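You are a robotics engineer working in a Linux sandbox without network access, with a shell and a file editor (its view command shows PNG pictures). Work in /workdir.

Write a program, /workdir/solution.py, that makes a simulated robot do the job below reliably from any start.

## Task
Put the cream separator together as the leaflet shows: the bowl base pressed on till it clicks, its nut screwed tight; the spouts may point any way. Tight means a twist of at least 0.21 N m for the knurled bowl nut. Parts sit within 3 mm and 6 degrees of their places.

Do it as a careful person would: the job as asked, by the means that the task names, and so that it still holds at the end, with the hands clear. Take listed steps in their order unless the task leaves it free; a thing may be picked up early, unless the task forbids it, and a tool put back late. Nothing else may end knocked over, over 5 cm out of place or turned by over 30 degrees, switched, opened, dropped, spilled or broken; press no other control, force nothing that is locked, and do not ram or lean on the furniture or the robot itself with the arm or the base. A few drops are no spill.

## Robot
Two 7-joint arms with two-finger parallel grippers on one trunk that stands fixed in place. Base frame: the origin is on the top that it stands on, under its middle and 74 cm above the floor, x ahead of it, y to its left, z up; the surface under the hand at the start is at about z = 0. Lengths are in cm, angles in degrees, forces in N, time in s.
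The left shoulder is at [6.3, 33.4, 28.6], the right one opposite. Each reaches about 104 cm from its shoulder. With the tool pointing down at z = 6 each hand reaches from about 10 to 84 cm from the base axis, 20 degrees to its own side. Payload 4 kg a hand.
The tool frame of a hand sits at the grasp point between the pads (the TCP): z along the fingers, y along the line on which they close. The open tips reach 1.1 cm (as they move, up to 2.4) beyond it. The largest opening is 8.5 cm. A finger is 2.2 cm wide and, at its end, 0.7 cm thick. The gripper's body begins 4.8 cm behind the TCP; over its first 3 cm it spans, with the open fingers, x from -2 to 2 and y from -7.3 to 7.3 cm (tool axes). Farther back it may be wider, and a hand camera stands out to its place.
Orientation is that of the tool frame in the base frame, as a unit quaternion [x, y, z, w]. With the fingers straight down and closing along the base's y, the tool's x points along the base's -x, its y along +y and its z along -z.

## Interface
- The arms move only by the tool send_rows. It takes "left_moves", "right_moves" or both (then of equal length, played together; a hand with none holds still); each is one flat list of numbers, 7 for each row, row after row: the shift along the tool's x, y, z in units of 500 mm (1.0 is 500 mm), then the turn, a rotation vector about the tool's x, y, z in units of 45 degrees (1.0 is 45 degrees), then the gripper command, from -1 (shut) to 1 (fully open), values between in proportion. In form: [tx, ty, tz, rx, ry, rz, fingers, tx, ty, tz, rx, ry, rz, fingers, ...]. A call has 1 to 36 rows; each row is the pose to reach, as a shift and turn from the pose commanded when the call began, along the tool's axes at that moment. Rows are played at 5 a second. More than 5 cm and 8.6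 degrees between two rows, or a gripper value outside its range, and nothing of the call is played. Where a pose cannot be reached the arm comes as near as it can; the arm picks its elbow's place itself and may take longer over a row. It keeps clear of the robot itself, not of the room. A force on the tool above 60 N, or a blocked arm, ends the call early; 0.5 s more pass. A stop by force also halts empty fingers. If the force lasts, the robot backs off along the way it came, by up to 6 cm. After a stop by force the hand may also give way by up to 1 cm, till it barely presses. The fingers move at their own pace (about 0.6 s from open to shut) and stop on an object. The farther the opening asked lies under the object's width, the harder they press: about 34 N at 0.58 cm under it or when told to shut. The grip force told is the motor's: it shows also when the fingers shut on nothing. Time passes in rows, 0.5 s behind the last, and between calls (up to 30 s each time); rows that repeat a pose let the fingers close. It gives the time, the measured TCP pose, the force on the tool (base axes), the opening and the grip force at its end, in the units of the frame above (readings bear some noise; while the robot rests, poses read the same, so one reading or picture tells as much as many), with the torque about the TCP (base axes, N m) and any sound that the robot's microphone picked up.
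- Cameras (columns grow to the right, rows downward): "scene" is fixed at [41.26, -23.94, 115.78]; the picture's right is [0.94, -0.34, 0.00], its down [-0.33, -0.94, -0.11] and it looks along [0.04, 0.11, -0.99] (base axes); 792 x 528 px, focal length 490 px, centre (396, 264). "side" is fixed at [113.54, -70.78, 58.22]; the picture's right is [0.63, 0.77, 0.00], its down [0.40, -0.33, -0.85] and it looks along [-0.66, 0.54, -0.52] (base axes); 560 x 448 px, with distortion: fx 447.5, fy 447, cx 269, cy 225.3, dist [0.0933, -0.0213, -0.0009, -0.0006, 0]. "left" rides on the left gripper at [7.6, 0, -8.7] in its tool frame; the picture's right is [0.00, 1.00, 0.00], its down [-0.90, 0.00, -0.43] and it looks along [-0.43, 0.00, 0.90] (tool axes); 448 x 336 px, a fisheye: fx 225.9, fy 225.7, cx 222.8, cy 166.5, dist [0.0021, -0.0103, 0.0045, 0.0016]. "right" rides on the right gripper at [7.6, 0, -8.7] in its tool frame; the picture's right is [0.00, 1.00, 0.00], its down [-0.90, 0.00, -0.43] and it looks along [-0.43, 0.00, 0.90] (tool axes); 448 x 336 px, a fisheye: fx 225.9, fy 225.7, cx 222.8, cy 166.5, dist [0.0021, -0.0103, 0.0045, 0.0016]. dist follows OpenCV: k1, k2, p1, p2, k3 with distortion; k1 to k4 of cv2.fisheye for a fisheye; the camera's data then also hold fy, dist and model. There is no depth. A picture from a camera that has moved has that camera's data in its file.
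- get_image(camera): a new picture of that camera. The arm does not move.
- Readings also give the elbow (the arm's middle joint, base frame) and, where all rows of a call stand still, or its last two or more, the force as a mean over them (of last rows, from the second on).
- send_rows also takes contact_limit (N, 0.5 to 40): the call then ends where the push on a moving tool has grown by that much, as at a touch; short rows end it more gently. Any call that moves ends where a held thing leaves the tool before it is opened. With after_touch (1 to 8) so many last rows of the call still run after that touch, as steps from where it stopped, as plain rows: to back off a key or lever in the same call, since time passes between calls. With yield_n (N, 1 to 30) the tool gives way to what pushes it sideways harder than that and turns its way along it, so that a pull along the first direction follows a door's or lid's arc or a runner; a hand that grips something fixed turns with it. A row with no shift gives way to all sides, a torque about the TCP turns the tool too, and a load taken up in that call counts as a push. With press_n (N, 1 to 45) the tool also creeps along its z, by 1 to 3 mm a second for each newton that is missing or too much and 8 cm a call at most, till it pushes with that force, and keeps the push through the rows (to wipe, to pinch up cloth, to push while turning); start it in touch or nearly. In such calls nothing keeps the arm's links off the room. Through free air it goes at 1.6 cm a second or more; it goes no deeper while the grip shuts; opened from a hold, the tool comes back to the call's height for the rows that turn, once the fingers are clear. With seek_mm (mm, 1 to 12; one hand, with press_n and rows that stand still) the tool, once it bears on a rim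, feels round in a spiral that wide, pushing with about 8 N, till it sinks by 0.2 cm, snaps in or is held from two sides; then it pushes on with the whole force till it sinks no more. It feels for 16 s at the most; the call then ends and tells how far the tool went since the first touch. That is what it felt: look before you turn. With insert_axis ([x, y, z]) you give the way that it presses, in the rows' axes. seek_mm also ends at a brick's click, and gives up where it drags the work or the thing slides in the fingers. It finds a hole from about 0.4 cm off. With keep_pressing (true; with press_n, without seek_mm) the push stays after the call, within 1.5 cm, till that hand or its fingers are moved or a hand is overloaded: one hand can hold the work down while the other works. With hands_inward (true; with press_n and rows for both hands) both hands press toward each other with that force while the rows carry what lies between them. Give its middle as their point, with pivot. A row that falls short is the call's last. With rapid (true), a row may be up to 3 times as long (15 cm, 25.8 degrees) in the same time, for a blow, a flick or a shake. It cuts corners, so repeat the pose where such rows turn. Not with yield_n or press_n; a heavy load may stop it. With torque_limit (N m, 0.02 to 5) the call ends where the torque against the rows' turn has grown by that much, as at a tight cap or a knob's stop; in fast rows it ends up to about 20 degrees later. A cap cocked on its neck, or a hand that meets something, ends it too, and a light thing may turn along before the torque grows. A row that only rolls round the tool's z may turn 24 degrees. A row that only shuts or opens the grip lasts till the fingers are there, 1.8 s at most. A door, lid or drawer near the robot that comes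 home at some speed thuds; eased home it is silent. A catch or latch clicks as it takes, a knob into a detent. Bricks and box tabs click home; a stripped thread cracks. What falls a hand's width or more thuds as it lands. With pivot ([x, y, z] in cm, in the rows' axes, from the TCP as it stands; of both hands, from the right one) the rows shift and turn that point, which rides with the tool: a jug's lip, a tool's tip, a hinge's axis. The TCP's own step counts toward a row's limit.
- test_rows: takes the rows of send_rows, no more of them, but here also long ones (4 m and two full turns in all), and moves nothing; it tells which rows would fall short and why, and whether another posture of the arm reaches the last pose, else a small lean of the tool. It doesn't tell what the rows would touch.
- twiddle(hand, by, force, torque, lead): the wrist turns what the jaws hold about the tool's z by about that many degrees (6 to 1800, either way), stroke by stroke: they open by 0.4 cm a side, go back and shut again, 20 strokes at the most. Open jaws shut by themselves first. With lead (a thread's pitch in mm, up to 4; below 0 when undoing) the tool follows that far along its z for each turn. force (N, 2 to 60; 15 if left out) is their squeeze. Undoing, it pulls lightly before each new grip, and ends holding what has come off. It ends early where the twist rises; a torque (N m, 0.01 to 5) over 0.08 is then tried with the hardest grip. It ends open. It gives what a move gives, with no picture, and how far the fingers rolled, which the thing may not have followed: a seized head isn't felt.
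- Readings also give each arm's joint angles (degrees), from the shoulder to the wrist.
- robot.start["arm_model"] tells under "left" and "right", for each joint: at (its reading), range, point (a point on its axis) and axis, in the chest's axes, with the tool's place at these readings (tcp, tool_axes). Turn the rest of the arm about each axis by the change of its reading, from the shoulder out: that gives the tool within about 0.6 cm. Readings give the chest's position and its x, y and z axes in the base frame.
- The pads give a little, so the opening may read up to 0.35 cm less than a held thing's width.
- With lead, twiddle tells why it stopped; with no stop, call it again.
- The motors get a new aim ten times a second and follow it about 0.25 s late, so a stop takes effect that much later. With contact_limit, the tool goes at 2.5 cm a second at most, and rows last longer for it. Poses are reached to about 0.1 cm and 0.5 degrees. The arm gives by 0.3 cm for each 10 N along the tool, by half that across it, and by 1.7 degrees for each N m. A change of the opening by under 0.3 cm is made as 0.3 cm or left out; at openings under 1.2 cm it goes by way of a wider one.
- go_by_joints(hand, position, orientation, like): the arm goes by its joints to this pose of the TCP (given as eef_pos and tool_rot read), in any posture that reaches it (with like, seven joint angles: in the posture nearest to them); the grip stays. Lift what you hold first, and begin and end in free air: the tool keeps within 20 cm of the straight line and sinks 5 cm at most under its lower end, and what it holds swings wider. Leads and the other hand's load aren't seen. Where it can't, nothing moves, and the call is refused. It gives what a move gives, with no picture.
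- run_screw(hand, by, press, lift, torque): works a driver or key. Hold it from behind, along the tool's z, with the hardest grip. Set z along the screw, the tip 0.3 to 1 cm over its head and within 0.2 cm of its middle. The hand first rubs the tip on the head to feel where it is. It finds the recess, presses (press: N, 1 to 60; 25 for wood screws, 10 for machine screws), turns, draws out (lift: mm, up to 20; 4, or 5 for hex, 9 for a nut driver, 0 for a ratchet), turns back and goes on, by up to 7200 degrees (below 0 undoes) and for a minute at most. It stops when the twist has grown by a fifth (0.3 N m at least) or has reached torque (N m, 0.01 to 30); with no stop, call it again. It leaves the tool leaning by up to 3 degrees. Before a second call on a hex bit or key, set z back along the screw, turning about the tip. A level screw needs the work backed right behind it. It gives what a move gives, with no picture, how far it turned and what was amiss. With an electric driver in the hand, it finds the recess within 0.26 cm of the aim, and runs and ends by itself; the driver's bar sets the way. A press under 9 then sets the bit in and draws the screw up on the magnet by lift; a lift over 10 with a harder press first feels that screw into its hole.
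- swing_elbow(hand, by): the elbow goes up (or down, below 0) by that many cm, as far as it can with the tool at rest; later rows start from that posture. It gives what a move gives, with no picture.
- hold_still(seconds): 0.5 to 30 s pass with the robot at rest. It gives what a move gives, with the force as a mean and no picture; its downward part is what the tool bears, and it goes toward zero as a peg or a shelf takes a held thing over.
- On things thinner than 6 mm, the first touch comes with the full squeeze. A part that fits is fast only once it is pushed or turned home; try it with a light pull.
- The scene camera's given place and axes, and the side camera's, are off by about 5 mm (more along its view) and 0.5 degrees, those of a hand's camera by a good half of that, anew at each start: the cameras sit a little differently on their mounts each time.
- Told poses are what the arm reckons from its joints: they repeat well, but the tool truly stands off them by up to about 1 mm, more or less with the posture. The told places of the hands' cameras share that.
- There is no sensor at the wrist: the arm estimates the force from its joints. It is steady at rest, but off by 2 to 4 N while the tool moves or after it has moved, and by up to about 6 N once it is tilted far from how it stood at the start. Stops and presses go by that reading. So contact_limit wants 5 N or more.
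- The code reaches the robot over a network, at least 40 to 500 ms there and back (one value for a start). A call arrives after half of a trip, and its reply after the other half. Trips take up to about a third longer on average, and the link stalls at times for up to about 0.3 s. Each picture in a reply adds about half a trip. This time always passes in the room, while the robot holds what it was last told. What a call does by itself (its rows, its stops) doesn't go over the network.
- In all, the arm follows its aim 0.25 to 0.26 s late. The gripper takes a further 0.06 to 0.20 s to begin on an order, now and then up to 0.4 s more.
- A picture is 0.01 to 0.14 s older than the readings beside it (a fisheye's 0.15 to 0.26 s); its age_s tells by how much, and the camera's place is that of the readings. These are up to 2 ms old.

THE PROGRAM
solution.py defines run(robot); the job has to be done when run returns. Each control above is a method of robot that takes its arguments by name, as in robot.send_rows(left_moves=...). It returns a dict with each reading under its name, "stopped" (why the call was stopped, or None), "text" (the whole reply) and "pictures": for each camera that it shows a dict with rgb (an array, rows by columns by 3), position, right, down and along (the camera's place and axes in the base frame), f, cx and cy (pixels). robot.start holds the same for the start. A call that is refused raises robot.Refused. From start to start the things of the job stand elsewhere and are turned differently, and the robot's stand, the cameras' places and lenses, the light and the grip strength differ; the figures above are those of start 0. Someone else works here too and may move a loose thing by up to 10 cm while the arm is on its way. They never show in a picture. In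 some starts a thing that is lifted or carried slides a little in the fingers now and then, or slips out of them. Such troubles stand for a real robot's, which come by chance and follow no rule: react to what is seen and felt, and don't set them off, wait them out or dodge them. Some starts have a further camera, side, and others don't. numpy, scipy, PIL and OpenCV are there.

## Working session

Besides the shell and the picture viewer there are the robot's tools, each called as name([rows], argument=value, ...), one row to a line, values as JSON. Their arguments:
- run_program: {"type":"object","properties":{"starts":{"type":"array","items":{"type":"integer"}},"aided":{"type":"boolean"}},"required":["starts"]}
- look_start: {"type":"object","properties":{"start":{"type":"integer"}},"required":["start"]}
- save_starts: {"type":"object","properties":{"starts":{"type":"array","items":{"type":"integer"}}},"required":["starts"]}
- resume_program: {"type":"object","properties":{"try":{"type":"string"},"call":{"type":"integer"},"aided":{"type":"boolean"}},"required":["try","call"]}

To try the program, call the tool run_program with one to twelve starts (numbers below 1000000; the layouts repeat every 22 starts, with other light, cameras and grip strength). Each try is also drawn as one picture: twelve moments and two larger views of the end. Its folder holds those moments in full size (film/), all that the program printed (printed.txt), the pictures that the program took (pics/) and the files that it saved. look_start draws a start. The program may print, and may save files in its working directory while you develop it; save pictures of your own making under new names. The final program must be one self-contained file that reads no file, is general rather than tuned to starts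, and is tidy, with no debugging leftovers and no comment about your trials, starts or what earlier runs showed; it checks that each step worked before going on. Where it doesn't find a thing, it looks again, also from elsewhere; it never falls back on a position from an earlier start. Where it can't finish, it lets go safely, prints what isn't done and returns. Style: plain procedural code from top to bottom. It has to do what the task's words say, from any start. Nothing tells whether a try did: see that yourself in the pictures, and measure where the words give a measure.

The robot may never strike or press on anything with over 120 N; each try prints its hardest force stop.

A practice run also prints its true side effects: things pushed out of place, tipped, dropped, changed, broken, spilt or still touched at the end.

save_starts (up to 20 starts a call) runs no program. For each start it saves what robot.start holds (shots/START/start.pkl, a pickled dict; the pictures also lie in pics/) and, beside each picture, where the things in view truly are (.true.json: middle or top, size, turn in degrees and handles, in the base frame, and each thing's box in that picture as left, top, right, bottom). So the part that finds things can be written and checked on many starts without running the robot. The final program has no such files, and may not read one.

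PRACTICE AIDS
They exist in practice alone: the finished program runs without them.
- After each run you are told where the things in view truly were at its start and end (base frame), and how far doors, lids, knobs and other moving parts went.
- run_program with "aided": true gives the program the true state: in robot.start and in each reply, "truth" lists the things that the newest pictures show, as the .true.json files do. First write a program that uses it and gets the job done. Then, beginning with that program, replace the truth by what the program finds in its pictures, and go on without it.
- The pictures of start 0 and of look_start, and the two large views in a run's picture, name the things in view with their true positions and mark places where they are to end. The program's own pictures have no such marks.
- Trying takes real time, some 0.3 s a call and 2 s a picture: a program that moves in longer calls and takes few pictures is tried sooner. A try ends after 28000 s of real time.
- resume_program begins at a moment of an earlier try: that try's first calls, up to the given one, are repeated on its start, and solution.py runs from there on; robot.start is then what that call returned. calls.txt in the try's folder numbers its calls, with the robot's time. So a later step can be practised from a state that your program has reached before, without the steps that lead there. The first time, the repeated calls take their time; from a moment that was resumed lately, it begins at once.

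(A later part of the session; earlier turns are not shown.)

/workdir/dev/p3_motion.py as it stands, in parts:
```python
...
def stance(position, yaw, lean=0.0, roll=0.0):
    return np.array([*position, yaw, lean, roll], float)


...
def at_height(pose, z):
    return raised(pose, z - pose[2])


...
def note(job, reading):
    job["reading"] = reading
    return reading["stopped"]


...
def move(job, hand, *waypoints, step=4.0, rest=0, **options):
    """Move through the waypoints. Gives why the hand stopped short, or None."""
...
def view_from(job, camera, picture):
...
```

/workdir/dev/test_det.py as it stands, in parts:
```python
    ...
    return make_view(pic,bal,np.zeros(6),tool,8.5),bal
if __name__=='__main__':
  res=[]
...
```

```bash
cd /workdir; cat dev/p3_motion.py; cat dev/e2.py
```

```text
# ------------------------------------------------------------------ moving the arms
# A stance is the TCP's x, y, z, then the bearing of the camera's side of the hand, the lean
# of the fingers toward that side and their roll across it.

def stance(position, yaw, lean=0.0, roll=0.0):
    return np.array([*position, yaw, lean, roll], float)


def raised(pose, by):
    return pose + (0, 0, by, 0, 0, 0)


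def at_height(pose, z):
    return raised(pose, z - pose[2])


def tool_axes(pose):
    level = np.column_stack([heading(pose[3]), heading(pose[3] - 90), -UP])
    return level @ turn_by([0, pose[4], 0]) @ turn_by([pose[5], 0, 0])


def shoulder_of(job, hand):
    return np.add(job["arms"][hand]["point"][1], job["reading"]["chest position"])


def outward(job, hand, position):
    return bearing(position[:3] - shoulder_of(job, hand))


def gap_of(job, hand):
    return job["reading"][hand + "_finger_gap"]


def measured(job, hand):
    """The hand's stance as read, its bearing counted the way that the wrist is wound."""
    reading = job["reading"]
    position = np.array(reading[hand + "_eef_pos"], float)
    axes = Rotation.from_quat(reading[hand + "_tool_rot"]).as_matrix()
    yaw, lean, roll = Rotation.from_matrix(axes * (1, -1, -1)).as_euler("ZYX", degrees=True)
    wrist = reading[hand + "_joint angles"][6] * (1 if hand == "right" else -1)
    yaw += 360 * round((outward(job, hand, position) + wrist - yaw) / 360)
    return stance(position, yaw, -lean, roll)


def reach_margin(job, hand, pose):
    """How far (cm) the wrist is from the inner and outer ends of the arm's reach."""
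    arm = job["arms"][hand]
    shoulder, elbow, wrist = (np.array(arm["point"][k]) for k in (1, 3, 5))
    full = np.linalg.norm(elbow - shoulder) + np.linalg.norm(wrist - elbow)
    point = pose[:3] - tool_axes(pose)[:, 2] * np.linalg.norm(wrist - arm["tcp"])
    offset = point - shoulder_of(job, hand)
    twist = 140 - abs(pose[3] - bearing(offset))
    return min(full - 1.5 - np.linalg.norm(offset), np.hypot(*offset[:2]) - 25, twist / 4)


def note(job, reading):
    job["reading"] = reading
    return reading["stopped"]


def rows_from(start, poses, gap):
    axes = tool_axes(start)
    grip = float(np.clip(2 * gap / FULL_OPENING - 1, -1, 1))
    rows = []
    for pose in poses:
        turn = Rotation.from_matrix(axes.T @ tool_axes(pose)).as_rotvec(degrees=True)
        rows += [*((pose[:3] - start[:3]) @ axes / 50), *(turn / 45), grip]
    return [float(number) for number in rows]


def path_between(start, end, step):
    """Stances from start to end, at most step cm apart, easing in and out."""
    turn = np.abs(end[3:] - start[3:]).sum()
    length = max(np.linalg.norm(end[:3] - start[:3]) / step, turn / 8)
    if length < .01:
        return []
    if length <= 2:
        paces = np.ones(int(np.ceil(length)))
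    else:
        paces = np.r_[.5, np.ones(int(np.ceil(length - 1))), .5]
    return [start + (end - start) * share for share in np.cumsum(paces) / paces.sum()]


def move(job, hand, *waypoints, step=4.0, rest=0, **options):
    """Move through the waypoints. Gives why the hand stopped short, or None."""
    poses, last = [], job["aim"][hand]
    for waypoint in waypoints:
        poses += path_between(last, waypoint, step)
        last = waypoint
    poses += [last] * max(rest, not poses)
    while poses:
        start = job["aim"][hand]
        count = min(36, len(poses))
        while abs(poses[count - 1][3] - start[3]) > 160:
            count -= 1
        rows = rows_from(start, poses[:count], job["opening"][hand])
        stopped = note(job, job["robot"].send_rows(**{hand + "_moves": rows}, **options))
        job["aim"][hand], poses = poses[count - 1], poses[count:]
        now = measured(job, hand)
        miss = np.abs(now - job["aim"][hand])
        astray = miss[:3].max() > .8 or miss[3:].max() > 3
        if stopped or astray or "press_n" in options:
            job["aim"][hand] = now
            return stopped or (None if "press_n" in options else "fell short")
    return None


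def settle(job, hand, target):
    """Take out what is left between the hand's reading and the target."""
    for _ in range(3):
        now = measured(job, hand)
        if np.linalg.norm((now - target)[:2]) < .035 and np.abs(now - target)[3:].max() < .35:
            break
        job["aim"][hand] = now
        move(job, hand, target, rest=1)


def set_opening(job, hand, gap):
    job["opening"][hand] = gap
    return move(job, hand, rest=2)


def take_view(job, camera):
    reading = job["robot"].get_image(camera=camera)
    note(job, reading)
    return view_from(job, camera, reading["pictures"][camera])


def view_from(job, camera, picture):
    if camera not in job["balance"]:
        job["balance"][camera] = white_balance(picture["rgb"])
    mount = job["mount"].get(camera, np.zeros(6))
    if camera not in HANDS:
        return make_view(picture, job["balance"][camera], mount)
    now = measured(job, camera)
    return make_view(picture, job["balance"][camera], mount, (now[:3], tool_axes(now)),
                     gap_of(job, camera))


# ------------------------------------------------------------------ keeping clear of things

def distance_table(kind):
    """Distance to the part over radius 0..20 and height -15..40, 10 cells to the cm."""
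    shape = SHAPES[kind]
    if "distance" not in shape:
        mask = np.ones((550, 200), np.uint8)
        cv2.fillPoly(mask, [np.round((np.array(shape["outline"]) + (0, 15)) * 10).astype(np.int32)], 0)
        shape["distance"] = ndimage.distance_transform_edt(mask) / 10
    return shape["distance"]


def clearance(points, solids):
    least = 10.0
    for kind, (foot, axis) in solids:
        height = (points - foot) @ axis
        radius = np.sqrt(np.maximum(((points - foot) ** 2).sum(-1) - height ** 2, 0))
        cells = np.clip(height * 10 + 150.5, 0, 549), np.clip(radius * 10 + .5, 0, 199)
        least = min(least, distance_table(kind)[cells[0].astype(int), cells[1].astype(int)].min())
    return least


def hand_points(pose, gap):
    """Points on the gripper, its camera and the wrist at this stance."""
    boxes = [*gripper_boxes(gap), ((3, -2.5, -12), (10, 2.5, -6.5))]
    points = [box_points(low, high, 1.5) for low, high in boxes]
    points += [circle(4.8, z, 14) for z in np.arange(-34, -7, 2.0)]
    return pose[:3] + np.vstack(points) @ tool_axes(pose).T


def solids_of(thing):
    solids = [(thing["kind"], thing["pose"])]
    if "pipe" in thing:
        way = heading(thing["pipe"])
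        solids.append(("pipe", (thing["pose"][0] + 5.4 * way + PIPE_HEIGHT[thing["kind"]] * UP, way)))
    return solids


def obstacles(job, but=None):
    things = [thing for thing in job["stack"] + job["loose"] if thing is not but]
    posts = [np.zeros(3)] + [shoulder_of(job, hand) * (1, 1, 0) for hand in HANDS]
    return [solid for thing in things for solid in solids_of(thing)] + [("post", (p, UP)) for p in posts]


def safe_lift(job, cloud, start, end, but=None, margin=1.5):
    """How far these points, given at start, must rise to pass level to end over everything."""
    shares = np.linspace(0, 1, int(np.linalg.norm((end - start)[:2]) / 2) + 2)
    swept = []
    local = (cloud - start[:3]) @ tool_axes(start)
    for share in shares:
        pose = at_height(start + (end - start) * share, start[2])
        swept.append(pose[:3] + local @ tool_axes(pose).T)
    swept = np.vstack(swept)
    lift = -100.0
    for kind, (foot, axis) in obstacles(job, but):
        if kind == "post":
            continue
        radius, height = size_of(kind)
        if axis[2] > .9:
            rims = [(foot, r, foot[2] + z) for r, z in SHAPES[kind]["outline"]]
        else:
            rims = [(foot + axis * z, radius, foot[2] + axis[2] * z + radius) for z in (0, height / 2, height)]
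        for centre, radius, top in rims:
            near = np.hypot(*(swept - centre)[:, :2].T) < radius + margin
            if near.any():
                lift = max(lift, top + margin - swept[near, 2].min())
    return lift


def go_empty(job, hand, target, rest=1):
    """Bring the empty hand to the target, up and over whatever stands between."""
    start = job["aim"][hand]
    cloud = hand_points(start, max(gap_of(job, hand), job["opening"][hand]))[::3]
    level = start[2] + safe_lift(job, cloud, start, target)
    first, second = at_height(start, max(start[2], level)), at_height(target, max(target[2], level))
    return move(job, hand, first, second, target, rest=rest)
import pickle, time
np.set_printoptions(suppress=True, precision=2, linewidth=220)
def log(*a): print(*a, flush=True)
def instrument(job):
    global note, take_view
    note0, take0 = note, take_view
    job['n']=0; job['tag']=''
    def note(job, r):
        job['n']+=1
        s=note0(job, r)
        if not r['pictures']:
            h=job.get('hand','right')
            extra=[l for l in r['text'].split('\n') if not l.startswith(('left_','right_','time_s','chest','left joints','right joints'))]
            log('  #%d t=%.1f %s'%(job['n'],r['time_s'],h[0]), measured(job,h),'F',r[h+'_force'],'T',r[h+'_wrist_torque'],'gap',r[h+'_finger_gap'],r[h+'_gripper_force'],'J3 %d J7 %d'%(r[h+'_joint angles'][2],r[h+'_joint angles'][6]),s or '',extra or '')
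        return s
    def take_view(job, camera):
        r = job["robot"].get_image(camera=camera); note(job, r)
        v = view_from(job, camera, r["pictures"][camera])
        pickle.dump(dict(pic=r['pictures'][camera],tool=v['tool'],gap=gap_of(job,camera) if camera in HANDS else None,balance=job['balance'][camera],mount=job['mount'].get(camera,np.zeros(6)),truth=r.get('truth'),stack=job['stack'],loose=job['loose']),open('v%03d_%s_%s.pkl'%(job['n'],camera,job['tag'].replace(' ','')),'wb'))
        return v
def new_job(robot):
    job = dict(robot=robot, reading=robot.start, arms=robot.start['arm_model'], balance={}, mount={}, stack=[], loose=[])
    job['aim'] = {h: measured(job, h) for h in HANDS}
    job['opening'] = {h: FULL_OPENING for h in HANDS}
    return job
def look_stance(point, depth, yaw, lean=0.0, aside=.18):
    s = stance(point + depth * (UP + aside * heading(yaw)), yaw, lean)
    s[:3] -= tool_axes(s) @ CAMERA
    return s
def run(robot):
    job = new_job(robot); instrument(job)
    views=[view_from(job,c,robot.start['pictures'][c]) for c in HANDS]
    best=max((f for v in views for f in find_standing(v,'housing',(0,95,-95,95),0)),key=lambda f:f[1]); log(best)
    H=best[0][0]
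    job['stack'].append(dict(kind='housing',pose=best[0]))
    h='right'; job['hand']=h; job['tag']='cal'
    a=job['aim'][h]; log(job['aim'])
    az=outward(job,h,H)
    move(job,h,at_height(a,36))
    move(job,h,stance(H+[0,0,24],az))
    top=H+6*UP
    for yaw,z,over in [(0,20,0),(-110,20,0),(-110,14,0),(0,14,0),(110,14,0),(110,20,0),(90,16,1),(0,16,1),(-90,16,1),(0,26,1),(0,12,0)]:
        s=stance(H+[0,0,z]-over*5.5*heading(az+yaw),az+yaw)
        move(job,h,s,rest=1); take_view(job,h)
    # touch the plate at several openings
    for g in (0,2,5.6,8.5):
        job['opening'][h]=g
        s=stance(H+[0,0,10.]+(3*heading(az) if g<3 else 0),az)
        move(job,h,s,rest=3); job['tag']='gap'; take_view(job,h)
        log('touch',g)
        move(job,h,at_height(s,6+fingertip(g)-.5),step=.12,contact_limit=5)
        move(job,h,rest=4)
        move(job,h,raised(job['aim'][h],.1),rest=3)
        move(job,h,s)
    log('settling')
    for d in ([3,0,0],[0,3,0],[0,0,4],[-3,-3,0],[0,0,-3]):
        s=s+[*d,0,0,0]; log(s); move(job,h,s,rest=1); move(job,h,rest=3); settle(job,h,s)
    job['tag']='self'
    move(job,h,stance([45,-5,25],0))
    job['hand']='left'
    move(job,'left',stance([42,35,34],-90))
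    move(job,'left',stance([45,12,30],90,-45)) if 0 else None
    take_view(job,'side'); take_view(job,'scene')
```

```bash
cd /workdir; ls start0/pics runs/005_start3 runs/005_start3/pics runs/003_start3/pics runs/004_start3/pics | head -150; cat runs/006_start3/printed.txt | head -30; cat tmp/truth.py; cat tmp/crop.py
```

```text
runs/003_start3/pics:
000_left.json
000_left.png
000_right.json
000_right.png
000_scene.json
000_scene.png
000_side.json
000_side.png
006_scene.json
006_scene.png
008_right.json
008_right.png
010_right.json
010_right.png
012_right.json
012_right.png
015_right.json
015_right.png
017_right.json
017_right.png
019_right.json
019_right.png
022_right.json
022_right.png

runs/004_start3/pics:
000_left.json
000_left.png
000_right.json
000_right.png
000_scene.json
000_scene.png
000_side.json
000_side.png
005_scene.json
005_scene.png
007_right.json
007_right.png
009_right.json
009_right.png
012_right.json
012_right.png
014_right.json
014_right.png
016_right.json
016_right.png
019_right.json
019_right.png
021_right.json
021_right.png

runs/005_start3:
base_0.pkl
base_1.pkl
base_2.pkl
base_3.pkl
calls.txt
chamber_0.pkl
chamber_1.pkl
chamber_2.pkl
chamber_3.pkl
cream_0.pkl
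cream_1.pkl
cream_2.pkl
cream_3.pkl
disc_0.pkl
disc_1.pkl
disc_2.pkl
disc_3.pkl
dist_0.pkl
dist_1.pkl
dist_2.pkl
dist_3.pkl
film
film.png
float_0.pkl
float_1.pkl
float_2.pkl
float_3.pkl
hood_0.pkl
hood_1.pkl
hood_2.pkl
hood_3.pkl
housing_0.pkl
housing_1.pkl
housing_2.pkl
housing_3.pkl
neck_0.pkl
neck_1.pkl
neck_2.pkl
neck_3.pkl
nut_0.pkl
nut_1.pkl
nut_2.pkl
nut_3.pkl
pics
plug_0.pkl
plug_1.pkl
plug_2.pkl
plug_3.pkl
printed.txt
skim_0.pkl
skim_1.pkl
skim_2.pkl
skim_3.pkl
solution.py
tank_0.pkl
tank_1.pkl
tank_2.pkl
tank_3.pkl

runs/005_start3/pics:
000_left.json
000_left.png
000_right.json
000_right.png
000_scene.json
000_scene.png
000_side.json
000_side.png
006_right.json
006_right.png
009_right.json
009_right.png
011_right.json
011_right.png
014_right.json
014_right.png
017_right.json
017_right.png
020_right.json
020_right.png
022_right.json
022_right.png
025_right.json
025_right.png
028_right.json
028_right.png
030_right.json
030_right.png
033_right.json
033_right.png
036_right.json
036_right.png
039_right.json
039_right.png
042_right.json
042_right.png
044_right.json
((array([40.52, 20.1 ,  0.  ]), array([0., 0., 1.])), 0.7642261429946919)
{'left': array([ 48.54,  39.7 ,  35.83, 180.  ,  -0.  ,   0.  ]), 'right': array([ 45.09,  -9.04,  30.6 , 180.  ,  -0.11,  -0.11])}
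  #1 t=2.6 r [ 45.07  -8.96  35.94 180.    -0.11  -0.11] F [0.1, 1.8, -0.1] T [-0.31, -0.13, -0.01] gap 8.52 0.0 J3 -23 J7 141  
  #2 t=7.4 r [40.49 20.1  24.09 57.23 -0.01 -0.26] F [-0.3, -1.0, -0.1] T [0.22, -0.15, -0.08] gap 8.52 0.3 J3 1 J7 0  
  #3 t=8.5 r [40.53 20.07 20.   57.23 -0.26  0.01] F [-0.7, -1.0, 0.5] T [0.11, -0.23, 0.14] gap 8.52 0.1 J3 1 J7 0  
Traceback (most recent call last):
  File "solution.py", line 756, in run
    move(job,h,s,rest=1); take_view(job,h)
                          ~~~~~~~~~^^^^^^^
  File "solution.py", line 730, in take_view
    v = view_from(job, camera, r["pictures"][camera])
  File "solution.py", line 632, in view_from
    now = measured(job, camera)
  File "solution.py", line 534, in measured
    position = np.array(reading[hand + "_eef_pos"], float)
                        ~~~~~~~^^^^^^^^^^^^^^^^^^^
KeyError: 'right_eef_pos'
import json,pickle
import numpy as np
def truth(s):
    T={}
    for c in ['scene','side','left','right']:
        try: j=json.load(open(f'/workdir/shots/{s}/pics/000_{c}.true.json'))
        except Exception as e: continue
        for t in j['things']:
            key=(t['name'],tuple(t.get('centre',t.get('top',[0]))))
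            T[key]=t
    return list(T.values())
def start(s): return pickle.load(open(f'/workdir/shots/{s}/start.pkl','rb'))
import cv2,sys
f,x0,y0,x1,y1,k,o=sys.argv[1:8]
im=cv2.imread(f)[int(y0):int(y1),int(x0):int(x1)]
cv2.imwrite(o,cv2.resize(im,None,fx=float(k),fy=float(k),interpolation=cv2.INTER_CUBIC))
```

View /workdir/start0/pics/000_scene.png

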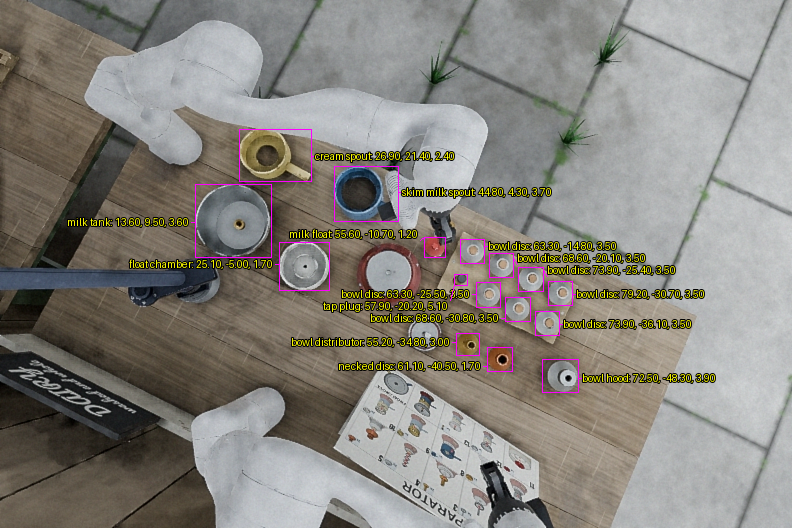

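View /workdir/start0/pics/000_side.png

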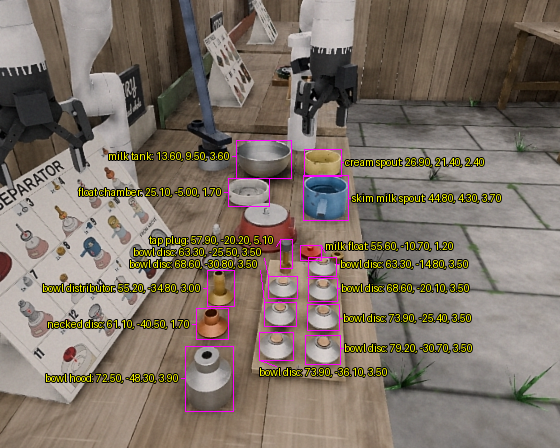

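```bash
cd /workdir; python3 - <<'E'
import re
p=open('dev/p3_motion.py').read()
p=p.replace('''    reading = job["robot"].get_image(camera=camera)
    note(job, reading)
    return view_from(job, camera, reading["pictures"][camera])''','''    return view_from(job, camera, job["robot"].get_image(camera=camera)["pictures"][camera])''')
open('dev/p3_motion.py','w').write(p)
e=open('dev/e2.py').read()
e=e.replace('''r = job["robot"].get_image(camera=camera); note(job, r)''','''r = job["robot"].get_image(camera=camera); job['n']+=1''')
e=e.replace('''    move(job,h,at_height(a,36))
''','''    job['hand']='left'
    l=job['aim']['left']
    move(job,'left',at_height(l,max(l[2],36)),stance([40,57,42],l[3]*.5))
    job['hand']=h
    move(job,h,at_height(a,36))
''')
e=e.replace('''    job['tag']='self'
    move(job,h,stance([45,-5,25],0))
    job['hand']='left'
    move(job,'left',stance([42,35,34],-90))
    move(job,'left',stance([45,12,30],90,-45)) if 0 else None
''','''    job['tag']='self'
    move(job,h,at_height(job['aim'][h],30),stance([45,-5,30],0))
''')
open('dev/e2.py','w').write(e)
E
cat dev/p1_head.py dev/p2_vision.py dev/p3_motion.py dev/e2.py > solution.py
```

```text
(no output)
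```

run_program(starts=[3], aided=true)

```text
start 3: the program ran to its end; ended at 113 s after 76 calls; force stops 0; side effects: none; picture: runs/007_start3/film.png
truly, at the start (base frame, cm): bowl distributor middle [37.1, -4.6, 3.0], turned 80.0 degrees; bowl disc middle [54.3, -17.8, 3.5], turned 90.0 degrees; bowl disc middle [54.3, -10.3, 3.5], turned 90.0 degrees; bowl disc middle [54.3, -2.8, 3.5], turned 90.0 degrees; bowl disc middle [54.3, 4.7, 3.5], turned 90.0 degrees; bowl disc middle [46.7, -17.8, 3.5], turned 90.0 degrees; bowl disc middle [46.7, -10.3, 3.5], turned 90.0 degrees; bowl disc middle [46.7, -2.8, 3.5], turned 90.0 degrees; necked disc middle [33.7, -12.7, 1.7], turned 93.0 degrees; bowl hood middle [32.1, -25.7, 3.9], turned 58.0 degrees; skim milk spout middle [52.9, 31.0, 3.7], turned -102.0 degrees; cream spout middle [46.4, 56.4, 2.4], turned -67.0 degrees; float chamber middle [31.8, 35.8, 1.7], turned 58.0 degrees; milk float middle [50.8, 13.4, 1.2], turned 83.0 degrees; milk tank middle [26.7, 55.2, 3.6], turned 94.0 degrees; tap plug middle [46.7, 4.7, 5.1], turned 90.0 degrees
truly, at the end (base frame, cm): bowl distributor middle [37.1, -4.6, 3.0], turned 80.0 degrees; bowl disc middle [54.3, -17.8, 3.5], turned 90.0 degrees; bowl disc middle [54.3, -10.3, 3.5], turned 90.0 degrees; bowl disc middle [54.3, -2.8, 3.5], turned 90.0 degrees; bowl disc middle [54.3, 4.7, 3.5], turned 90.0 degrees; bowl disc middle [46.7, -17.8, 3.5], turned 90.0 degrees; bowl disc middle [46.7, -10.3, 3.5], turned 90.0 degrees; bowl disc middle [46.7, -2.8, 3.5], turned 90.0 degrees; necked disc middle [33.7, -12.7, 1.7], turned 93.0 degrees; bowl hood middle [32.1, -25.7, 3.9], turned 58.0 degrees; skim milk spout middle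 [52.9, 31.0, 3.7], turned -102.0 degrees; cream spout middle [46.4, 56.4, 2.4], turned -67.0 degrees; float chamber middle [31.8, 35.8, 1.7], turned 58.0 degrees; milk float middle [50.8, 13.4, 1.2], turned 83.0 degrees; milk tank middle [26.7, 55.2, 3.6], turned 94.0 degrees; tap plug middle [46.7, 4.7, 5.1], turned 90.0 degrees
3.07 10.   57.13  0.15 -0.21] F [0.1, 0.7, 0.8] T [-0.17, -0.17, 0.07] gap 8.48 0.1 J3 0 J7 1  
  #56 t=89.4 r [43.61 23.17  9.99 57.64 -0.15  0.21] F [-0.6, 0.4, -1.3] T [-0.11, -0.19, 0.03] gap 8.48 0.1 J3 0 J7 1  
  #57 t=90.5 r [43.44 23.04 10.01 57.13  0.15 -0.21] F [0.8, 0.1, -0.8] T [0.01, 0.12, -0.08] gap 8.48 0.0 J3 0 J7 1  
  #58 t=91.6 r [43.58 23.14 10.01 57.13 -0.15  0.21] F [0.3, -0.1, -0.5] T [0.0, -0.07, -0.03] gap 8.48 0.0 J3 0 J7 1  
[43.52 23.1  14.   57.35  0.    0.  ]
  #59 t=92.8 r [43.57 23.14 14.04 57.13 -0.15  0.21] F [-2.0, 0.2, 0.9] T [-0.15, -0.3, -0.05] gap 8.48 0.1 J3 0 J7 1  
  #60 t=94.2 r [43.56 23.11 13.98 57.13 -0.15  0.21] F [-0.9, 0.2, 1.0] T [-0.12, -0.18, -0.03] gap 8.48 0.0 J3 0 J7 1  
  #61 t=95.2 r [43.48 23.09 14.03 57.64  0.05 -0.16] F [0.4, 0.1, -0.1] T [0.04, 0.12, -0.04] gap 8.48 0.1 J3 0 J7 1  
  #62 t=96.3 r [43.59 23.12 13.96 57.39 -0.1   0.06] F [0.3, 1.2, -1.6] T [-0.17, -0.04, -0.01] gap 8.48 0.0 J3 0 J7 1  
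  #63 t=97.4 r [43.47 23.12 14.07 57.23 -0.1   0.05] F [-0.5, -0.2, -1.9] T [-0.08, -0.06, -0.03] gap 8.48 0.2 J3 0 J7 1  
[40.52 20.1  14.   57.35  0.    0.  ]
  #64 t=98.7 r [40.45 20.11 13.98 57.39  0.06  0.1 ] F [0.2, -1.6, 0.7] T [0.2, 0.02, 0.08] gap 8.48 0.1 J3 0 J7 0  
  #65 t=100.0 r [40.44 20.03 14.   57.23 -0.1   0.05] F [2.0, 1.6, -0.5] T [-0.38, 0.18, -0.05] gap 8.48 0.0 J3 0 J7 0  
  #66 t=101.1 r [40.56 20.12 14.02 57.23  0.05  0.1 ] F [0.1, -0.1, 1.0] T [-0.07, 0.06, -0.07] gap 8.48 0.1 J3 0 J7 0  
  #67 t=102.2 r [40.56 20.12 14.02 57.23 -0.1   0.05] F [0.1, 0.0, 1.0] T [-0.08, 0.07, -0.07] gap 8.48 0.1 J3 0 J7 0  
  #68 t=103.3 r [40.41 20.15 14.02 57.39  0.19 -0.37] F [1.6, 0.6, -1.1] T [-0.18, 0.19, -0.08] gap 8.48 0.1 J3 0 J7 0  
[40.52 20.1  11.   57.35  0.    0.  ]
  #69 t=104.5 r [40.46 20.11 10.98 57.33  0.19 -0.37] F [0.8, -0.8, -0.1] T [0.03, 0.13, 0.02] gap 8.48 0.0 J3 0 J7 0  
  #70 t=105.8 r [40.45 20.12 10.99 57.33  0.19 -0.37] F [1.0, -0.9, 0.0] T [0.05, 0.13, 0.01] gap 8.48 0.0 J3 0 J7 0  
  #71 t=106.9 r [40.56 20.1  10.97 57.8  -0.1   0.06] F [0.6, 1.3, 0.1] T [-0.22, 0.02, -0.02] gap 8.48 0.0 J3 0 J7 1  
  #72 t=108.0 r [40.56 20.1  10.96 57.23 -0.1   0.05] F [0.0, 0.9, 0.8] T [-0.12, -0.02, -0.02] gap 8.48 0.1 J3 0 J7 0  
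  #73 t=109.1 r [40.48 20.15 11.08 57.23 -0.1   0.05] F [1.4, 1.1, -0.4] T [-0.14, 0.21, 0.01] gap 8.48 0.1 J3 0 J7 0  
  #74 t=112.8 r [44.91 -5.12 29.96 -0.    0.11  0.23] F [-1.2, -0.8, -0.6] T [0.16, -0.19, -0.04] gap 8.48 0.1 J3 13 J7 -30
```

```bash
cd /workdir; head -75 runs/007_start3/printed.txt | cut -c1-230
```

```text
((array([40.52, 20.1 ,  0.  ]), array([0., 0., 1.])), 0.7642261429946919)
{'left': array([ 48.54,  39.7 ,  35.83, 180.  ,  -0.  ,   0.  ]), 'right': array([ 45.09,  -9.04,  30.6 , 180.  ,  -0.11,  -0.11])}
  #1 t=4.2 l [39.93 57.03 42.03 89.84 -0.    0.  ] F [-0.1, -1.0, -0.4] T [0.14, -0.14, -0.03] gap 8.52 0.1 J3 44 J7 -43  
  #2 t=5.2 r [ 45.11  -9.05  36.01 180.    -0.11  -0.11] F [-0.5, -0.9, -0.2] T [0.11, -0.1, -0.07] gap 8.52 0.0 J3 -23 J7 141  
  #3 t=9.4 r [40.47 20.1  23.97 57.49 -0.26  0.01] F [1.9, -2.5, 0.0] T [0.39, 0.13, 0.01] gap 8.52 0.0 J3 1 J7 1  
  #4 t=10.5 r [40.46 20.08 19.91 57.64 -0.26  0.01] F [0.2, 0.2, -1.8] T [-0.04, 0.03, 0.03] gap 8.52 0.1 J3 1 J7 1  
  #6 t=14.7 r [ 40.48  20.1   20.02 -52.72  -0.05   0.1 ] F [0.3, -1.0, -1.1] T [0.04, 0.01, -0.12] gap 8.52 0.0 J3 24 J7 -100  
  #8 t=16.3 r [ 40.4   20.12  13.95 -52.57  -0.1   -0.05] F [-0.4, 0.7, 0.3] T [-0.09, -0.12, -0.07] gap 8.52 0.0 J3 23 J7 -99  
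  #10 t=20.5 r [40.49 20.1  13.94 57.49 -0.26  0.01] F [0.4, -2.6, 0.4] T [0.37, 0.1, 0.0] gap 8.52 0.0 J3 0 J7 0  
  #12 t=24.7 r [ 40.52  20.11  14.   167.26  -0.09  -0.24] F [0.6, 0.4, -1.0] T [-0.11, 0.1, -0.07] gap 8.52 0.0 J3 -24 J7 99  
  #14 t=26.2 r [ 40.49  20.14  20.02 167.14  -0.09  -0.24] F [-1.1, -0.8, 0.4] T [0.02, -0.21, 0.04] gap 8.52 0.0 J3 -24 J7 100  
  #16 t=28.2 r [ 45.13  17.16  16.03 147.37  -0.11  -0.03] F [-0.7, 1.2, -1.7] T [-0.11, -0.2, 0.13] gap 8.52 0.0 J3 -20 J7 86  
  #18 t=32.1 r [37.52 15.52 16.04 57.49 -0.3   0.17] F [2.1, 0.7, -0.4] T [-0.02, 0.28, -0.09] gap 8.52 0.0 J3 0 J7 0  
  #20 t=36.0 r [ 35.87  23.12  15.93 -32.63  -0.08  -0.14] F [0.1, -0.5, -0.6] T [-0.02, -0.12, 0.03] gap 8.52 0.1 J3 20 J7 -85  
  #22 t=39.8 r [37.58 15.49 26.01 57.64  0.2  -0.11] F [0.3, -0.5, -1.6] T [-0.02, -0.09, -0.04] gap 8.52 0.0 J3 1 J7 1  
  #24 t=42.0 r [40.45 20.08 11.96 57.64  0.1  -0.06] F [-0.5, -0.8, 2.0] T [0.18, -0.12, 0.04] gap 8.52 0.1 J3 1 J7 1  
  #26 t=43.8 r [42.09 22.51  9.96 57.64 -0.05  0.16] F [0.1, 1.7, 0.7] T [-0.25, 0.01, 0.03] gap 0.0 27.8 J3 1 J7 1  
touch 0
  #28 t=48.0 r [42.14 22.66  8.59 57.64 -0.05  0.16] F [-0.7, -0.9, 0.8] T [0.18, -0.23, -0.06] gap 0.0 27.0 J3 1 J7 1 stopped in row 16 (right hand): the force on the tool changed by as much as was asked; the commanded pose now l
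  #29 t=49.5 r [42.15 22.67  8.59 57.64 -0.05  0.16] F [-0.6, -0.7, 0.4] T [0.18, -0.24, -0.06] gap 0.0 27.1 J3 1 J7 1  
  #30 t=51.0 r [42.15 22.66  8.7  57.64 -0.05  0.16] F [-0.8, -2.2, 1.5] T [0.3, -0.26, -0.06] gap 0.0 27.8 J3 1 J7 1  
  #31 t=51.9 r [42.08 22.63  9.96 57.13 -0.01 -0.26] F [0.1, -0.7, -1.2] T [0.13, -0.07, 0.07] gap 0.0 26.9 J3 1 J7 0  
  #32 t=53.4 r [42.12 22.63  9.99 57.13 -0.01 -0.26] F [0.2, -0.1, -2.1] T [-0.03, -0.07, 0.1] gap 2.0 0.1 J3 1 J7 0  
touch 2
  #34 t=57.4 r [42.1  22.63  8.62 57.13 -0.01 -0.26] F [0.3, -1.5, 1.4] T [0.08, -0.03, 0.06] gap 2.0 0.0 J3 1 J7 0 stopped in row 15 (right hand): the force on the tool changed by as much as was asked; the commanded pose now lies
  #35 t=58.9 r [42.11 22.64  8.62 57.13 -0.01 -0.26] F [0.4, -1.3, 1.1] T [0.09, -0.04, 0.06] gap 2.0 0.1 J3 1 J7 0  
  #36 t=60.4 r [42.1  22.65  8.73 57.13  0.09 -0.31] F [0.8, -0.9, 0.6] T [0.1, 0.03, 0.04] gap 2.0 0.0 J3 1 J7 0  
  #37 t=61.2 r [42.16 22.57  9.92 57.13 -0.2   0.11] F [0.6, 1.6, -1.3] T [-0.26, 0.05, -0.01] gap 2.0 0.1 J3 1 J7 0  
  #38 t=62.7 r [40.49 20.05 10.   57.13 -0.1   0.05] F [0.5, 0.7, -1.5] T [-0.12, 0.13, 0.0] gap 5.6 0.0 J3 0 J7 0  
touch 5.6
  #40 t=65.3 r [40.49 20.07  9.28 57.13 -0.2   0.11] F [0.7, 0.2, 1.3] T [-0.18, 0.05, -0.06] gap 5.6 0.1 J3 0 J7 0 stopped in row 8 (right hand): the force on the tool changed by as much as was asked; the commanded pose now lies 
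  #41 t=66.9 r [40.49 20.07  9.3  57.13 -0.2   0.11] F [0.7, 0.3, 1.3] T [-0.18, 0.05, -0.06] gap 5.6 0.1 J3 0 J7 0  
  #42 t=68.4 r [40.52 20.05  9.4  57.13 -0.1   0.05] F [0.0, 0.4, 0.8] T [-0.14, -0.03, -0.13] gap 5.6 0.0 J3 0 J7 0  
  #43 t=69.2 r [40.49 20.13 10.04 57.64 -0.1   0.06] F [-0.6, -0.6, -1.6] T [0.13, -0.17, -0.09] gap 5.6 0.0 J3 0 J7 1  
  #44 t=71.0 r [40.52 20.08 10.08 57.64  0.09 -0.31] F [0.8, -0.8, -1.0] T [0.19, 0.05, 0.04] gap 8.48 0.0 J3 0 J7 0  
touch 8.5
  #46 t=77.6 r [40.51 20.14  7.25 57.64  0.04 -0.41] F [0.1, -1.2, 0.8] T [0.17, -0.06, -0.02] gap 8.52 0.6 J3 0 J7 0 stopped in row 28 (right hand): the force on the tool changed by as much as was asked; the commanded pose now li
  #47 t=79.0 r [40.53 20.14  7.25 57.64  0.14 -0.47] F [0.2, -1.0, 0.5] T [0.17, -0.06, -0.03] gap 8.48 0.3 J3 0 J7 0  
  #48 t=80.5 r [40.56 20.09  7.32 57.64  0.09 -0.31] F [1.4, 0.1, -0.7] T [0.0, 0.09, -0.08] gap 8.48 0.0 J3 0 J7 0  
  #49 t=81.4 r [40.53 20.03  9.99 57.64  0.32  0.35] F [0.0, -0.5, -1.9] T [0.06, -0.09, 0.11] gap 8.48 0.2 J3 0 J7 1  
settling
[43.52 20.1  10.   57.35  0.    0.  ]
  #50 t=82.5 r [43.56 20.03  9.98 57.13  0.32  0.35] F [-0.4, 0.0, -0.1] T [-0.01, -0.24, -0.06] gap 8.48 0.0 J3 0 J7 2  
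  #51 t=83.8 r [43.53 20.03 10.   57.13  0.32  0.35] F [-0.4, 0.2, 0.1] T [-0.04, -0.24, -0.06] gap 8.48 0.1 J3 0 J7 2  
  #52 t=84.9 r [43.55 20.12  9.97 57.64 -0.2   0.11] F [-0.4, -0.2, 0.1] T [0.04, -0.11, 0.02] gap 8.48 0.1 J3 0 J7 3  
  #53 t=86.0 r [43.53 20.09 10.01 57.13 -0.1   0.05] F [0.7, -0.1, -0.1] T [0.02, 0.04, -0.01] gap 8.48 0.1 J3 0 J7 2  
[43.52 23.1  10.   57.35  0.    0.  ]
  #54 t=87.0 r [43.46 23.1   9.97 57.13  0.15 -0.21] F [0.0, 0.7, 0.7] T [-0.17, -0.18, 0.07] gap 8.48 0.1 J3 0 J7 1  
  #55 t=88.3 r [43.49 23.07 10.   57.13  0.15 -0.21] F [0.1, 0.7, 0.8] T [-0.17, -0.17, 0.07] gap 8.48 0.1 J3 0 J7 1  
  #56 t=89.4 r [43.61 23.17  9.99 57.64 -0.15  0.21] F [-0.6, 0.4, -1.3] T [-0.11, -0.19, 0.03] gap 8.48 0.1 J3 0 J7 1  
  #57 t=90.5 r [43.44 23.04 10.01 57.13  0.15 -0.21] F [0.8, 0.1, -0.8] T [0.01, 0.12, -0.08] gap 8.48 0.0 J3 0 J7 1  
  #58 t=91.6 r [43.58 23.14 10.01 57.13 -0.15  0.21] F [0.3, -0.1, -0.5] T [0.0, -0.07, -0.03] gap 8.48 0.0 J3 0 J7 1  
[43.52 23.1  14.   57.35  0.    0.  ]
  #59 t=92.8 r [43.57 23.14 14.04 57.13 -0.15  0.21] F [-2.0, 0.2, 0.9] T [-0.15, -0.3, -0.05] gap 8.48 0.1 J3 0 J7 1  
  #60 t=94.2 r [43.56 23.11 13.98 57.13 -0.15  0.21] F [-0.9, 0.2, 1.0] T [-0.12, -0.18, -0.03] gap 8.48 0.0 J3 0 J7 1  
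  #61 t=95.2 r [43.48 23.09 14.03 57.64  0.05 -0.16] F [0.4, 0.1, -0.1] T [0.04, 0.12, -0.04] gap 8.48 0.1 J3 0 J7 1  
  #62 t=96.3 r [43.59 23.12 13.96 57.39 -0.1   0.06] F [0.3, 1.2, -1.6] T [-0.17, -0.04, -0.01] gap 8.48 0.0 J3 0 J7 1  
  #63 t=97.4 r [43.47 23.12 14.07 57.23 -0.1   0.05] F [-0.5, -0.2, -1.9] T [-0.08, -0.06, -0.03] gap 8.48 0.2 J3 0 J7 1  
[40.52 20.1  14.   57.35  0.    0.  ]
  #64 t=98.7 r [40.45 20.11 13.98 57.39  0.06  0.1 ] F [0.2, -1.6, 0.7] T [0.2, 0.02, 0.08] gap 8.48 0.1 J3 0 J7 0  
  #65 t=100.0 r [40.44 20.03 14.   57.23 -0.1   0.05] F [2.0, 1.6, -0.5] T [-0.38, 0.18, -0.05] gap 8.48 0.0 J3 0 J7 0  
  #66 t=101.1 r [40.56 20.12 14.02 57.23  0.05  0.1 ] F [0.1, -0.1, 1.0] T [-0.07, 0.06, -0.07] gap 8.48 0.1 J3 0 J7 0  
  #67 t=102.2 r [40.56 20.12 14.02 57.23 -0.1   0.05] F [0.1, 0.0, 1.0] T [-0.08, 0.07, -0.07] gap 8.48 0.1 J3 0 J7 0  
  #68 t=103.3 r [40.41 20.15 14.02 57.39  0.19 -0.37] F [1.6, 0.6, -1.1] T [-0.18, 0.19, -0.08] gap 8.48 0.1 J3 0 J7 0  
[40.52 20.1  11.   57.35  0.    0.  ]
  #69 t=104.5 r [40.46 20.11 10.98 57.33  0.19 -0.37] F [0.8, -0.8, -0.1] T [0.03, 0.13, 0.02] gap 8.48 0.0 J3 0 J7 0  
  #70 t=105.8 r [40.45 20.12 10.99 57.33  0.19 -0.37] F [1.0, -0.9, 0.0] T [0.05, 0.13, 0.01] gap 8.48 0.0 J3 0 J7 0  
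  #71 t=106.9 r [40.56 20.1  10.97 57.8  -0.1   0.06] F [0.6, 1.3, 0.1] T [-0.22, 0.02, -0.02] gap 8.48 0.0 J3 0 J7 1  
  #72 t=108.0 r [40.56 20.1  10.96 57.23 -0.1   0.05] F [0.0, 0.9, 0.8] T [-0.12, -0.02, -0.02] gap 8.48 0.1 J3 0 J7 0  
  #73 t=109.1 r [40.48 20.15 11.08 57.23 -0.1   0.05] F [1.4, 1.1, -0.4] T [-0.14, 0.21, 0.01] gap 8.48 0.1 J3 0 J7 0  
  #74 t=112.8 r [44.91 -5.12 29.96 -0.    0.11  0.23] F [-1.2, -0.8, -0.6] T [0.16, -0.19, -0.04] gap 8.48 0.1 J3 13 J7 -30  
```

```bash
cd /workdir; grep -E "#28|#40|#46" runs/007_start3/printed.txt; sed -n 26,50p runs/007_start3/calls.txt | cut -c1-300; ls runs/007_start3
```

```text
  #28 t=48.0 r [42.14 22.66  8.59 57.64 -0.05  0.16] F [-0.7, -0.9, 0.8] T [0.18, -0.23, -0.06] gap 0.0 27.0 J3 1 J7 1 stopped in row 16 (right hand): the force on the tool changed by as much as was asked; the commanded pose now lies on the row's line, as far along as the tool got ["stopped in row 16 (right hand): the force on the tool changed by as much as was asked; the commanded pose now lies on the row's line, as far along as the tool got"]
  #40 t=65.3 r [40.49 20.07  9.28 57.13 -0.2   0.11] F [0.7, 0.2, 1.3] T [-0.18, 0.05, -0.06] gap 5.6 0.1 J3 0 J7 0 stopped in row 8 (right hand): the force on the tool changed by as much as was asked; the commanded pose now lies on the row's line, as far along as the tool got ["stopped in row 8 (right hand): the force on the tool changed by as much as was asked; the commanded pose now lies on the row's line, as far along as the tool got"]
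  #46 t=77.6 r [40.51 20.14  7.25 57.64  0.04 -0.41] F [0.1, -1.2, 0.8] T [0.17, -0.06, -0.02] gap 8.52 0.6 J3 0 J7 0 stopped in row 28 (right hand): the force on the tool changed by as much as was asked; the commanded pose now lies on the row's line, as far along as the tool got ["stopped in row 28 (right hand): the force on the tool changed by as much as was asked; the commanded pose now lies on the row's line, as far along as the tool got"]
26 43.8 s send_rows
27 44.0 s get_image
28 48.0 s send_rows
29 49.5 s send_rows
30 51.0 s send_rows
31 51.9 s send_rows
32 53.4 s send_rows
33 53.6 s get_image
34 57.4 s send_rows
35 58.9 s send_rows
36 60.4 s send_rows
37 61.2 s send_rows
38 62.7 s send_rows
39 62.9 s get_image
40 65.3 s send_rows
41 66.9 s send_rows
42 68.4 s send_rows
43 69.2 s send_rows
44 71.0 s send_rows
45 71.2 s get_image
46 77.6 s send_rows
47 79.0 s send_rows
48 80.5 s send_rows
49 81.4 s send_rows
50 82.5 s send_rows
calls.txt
film
film.png
pics
printed.txt
solution.py
v005_right_cal.pkl
v007_right_cal.pkl
v009_right_cal.pkl
v011_right_cal.pkl
v013_right_cal.pkl
v015_right_cal.pkl
v017_right_cal.pkl
v019_right_cal.pkl
v021_right_cal.pkl
v023_right_cal.pkl
v025_right_cal.pkl
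v027_right_gap.pkl
v033_right_gap.pkl
v039_right_gap.pkl
v045_right_gap.pkl
v075_side_self.pkl
v076_scene_self.pkl
```

```bash
cd /workdir; cat > tmp/mont.py <<'E'
import sys,pickle,cv2,numpy as np,glob
def mont(ims,cols,k=1):
    ims=[cv2.resize(i,None,fx=k,fy=k,interpolation=cv2.INTER_CUBIC) if k!=1 else i for i in ims]
    h=max(i.shape[0] for i in ims); w=max(i.shape[1] for i in ims)
    ims=[np.pad(i,((0,h-i.shape[0]),(0,w-i.shape[1]),(0,0))) for i in ims]
    while len(ims)%cols: ims.append(np.zeros_like(ims[0]))
    return np.vstack([np.hstack(ims[i:i+cols]) for i in range(0,len(ims),cols)])
if __name__=='__main__':
    out,cols,k=sys.argv[1],int(sys.argv[2]),float(sys.argv[3])
    ims=[]
    for f in sys.argv[4:]:
        if f.endswith('.pkl'): im=pickle.load(open(f,'rb'))['pic']['rgb'][...,::-1].copy()
        else: im=cv2.imread(f)
        cv2.putText(im,f.split('/')[-1][:-4],(4,14),0,.45,(0,255,255),1)
        ims.append(im)
    cv2.imwrite(out,mont(ims,cols,k))
E
python3 tmp/mont.py tmp/m.png 4 1 runs/007_start3/v0[0-4]*.pkl
```

```text
(no output)
```

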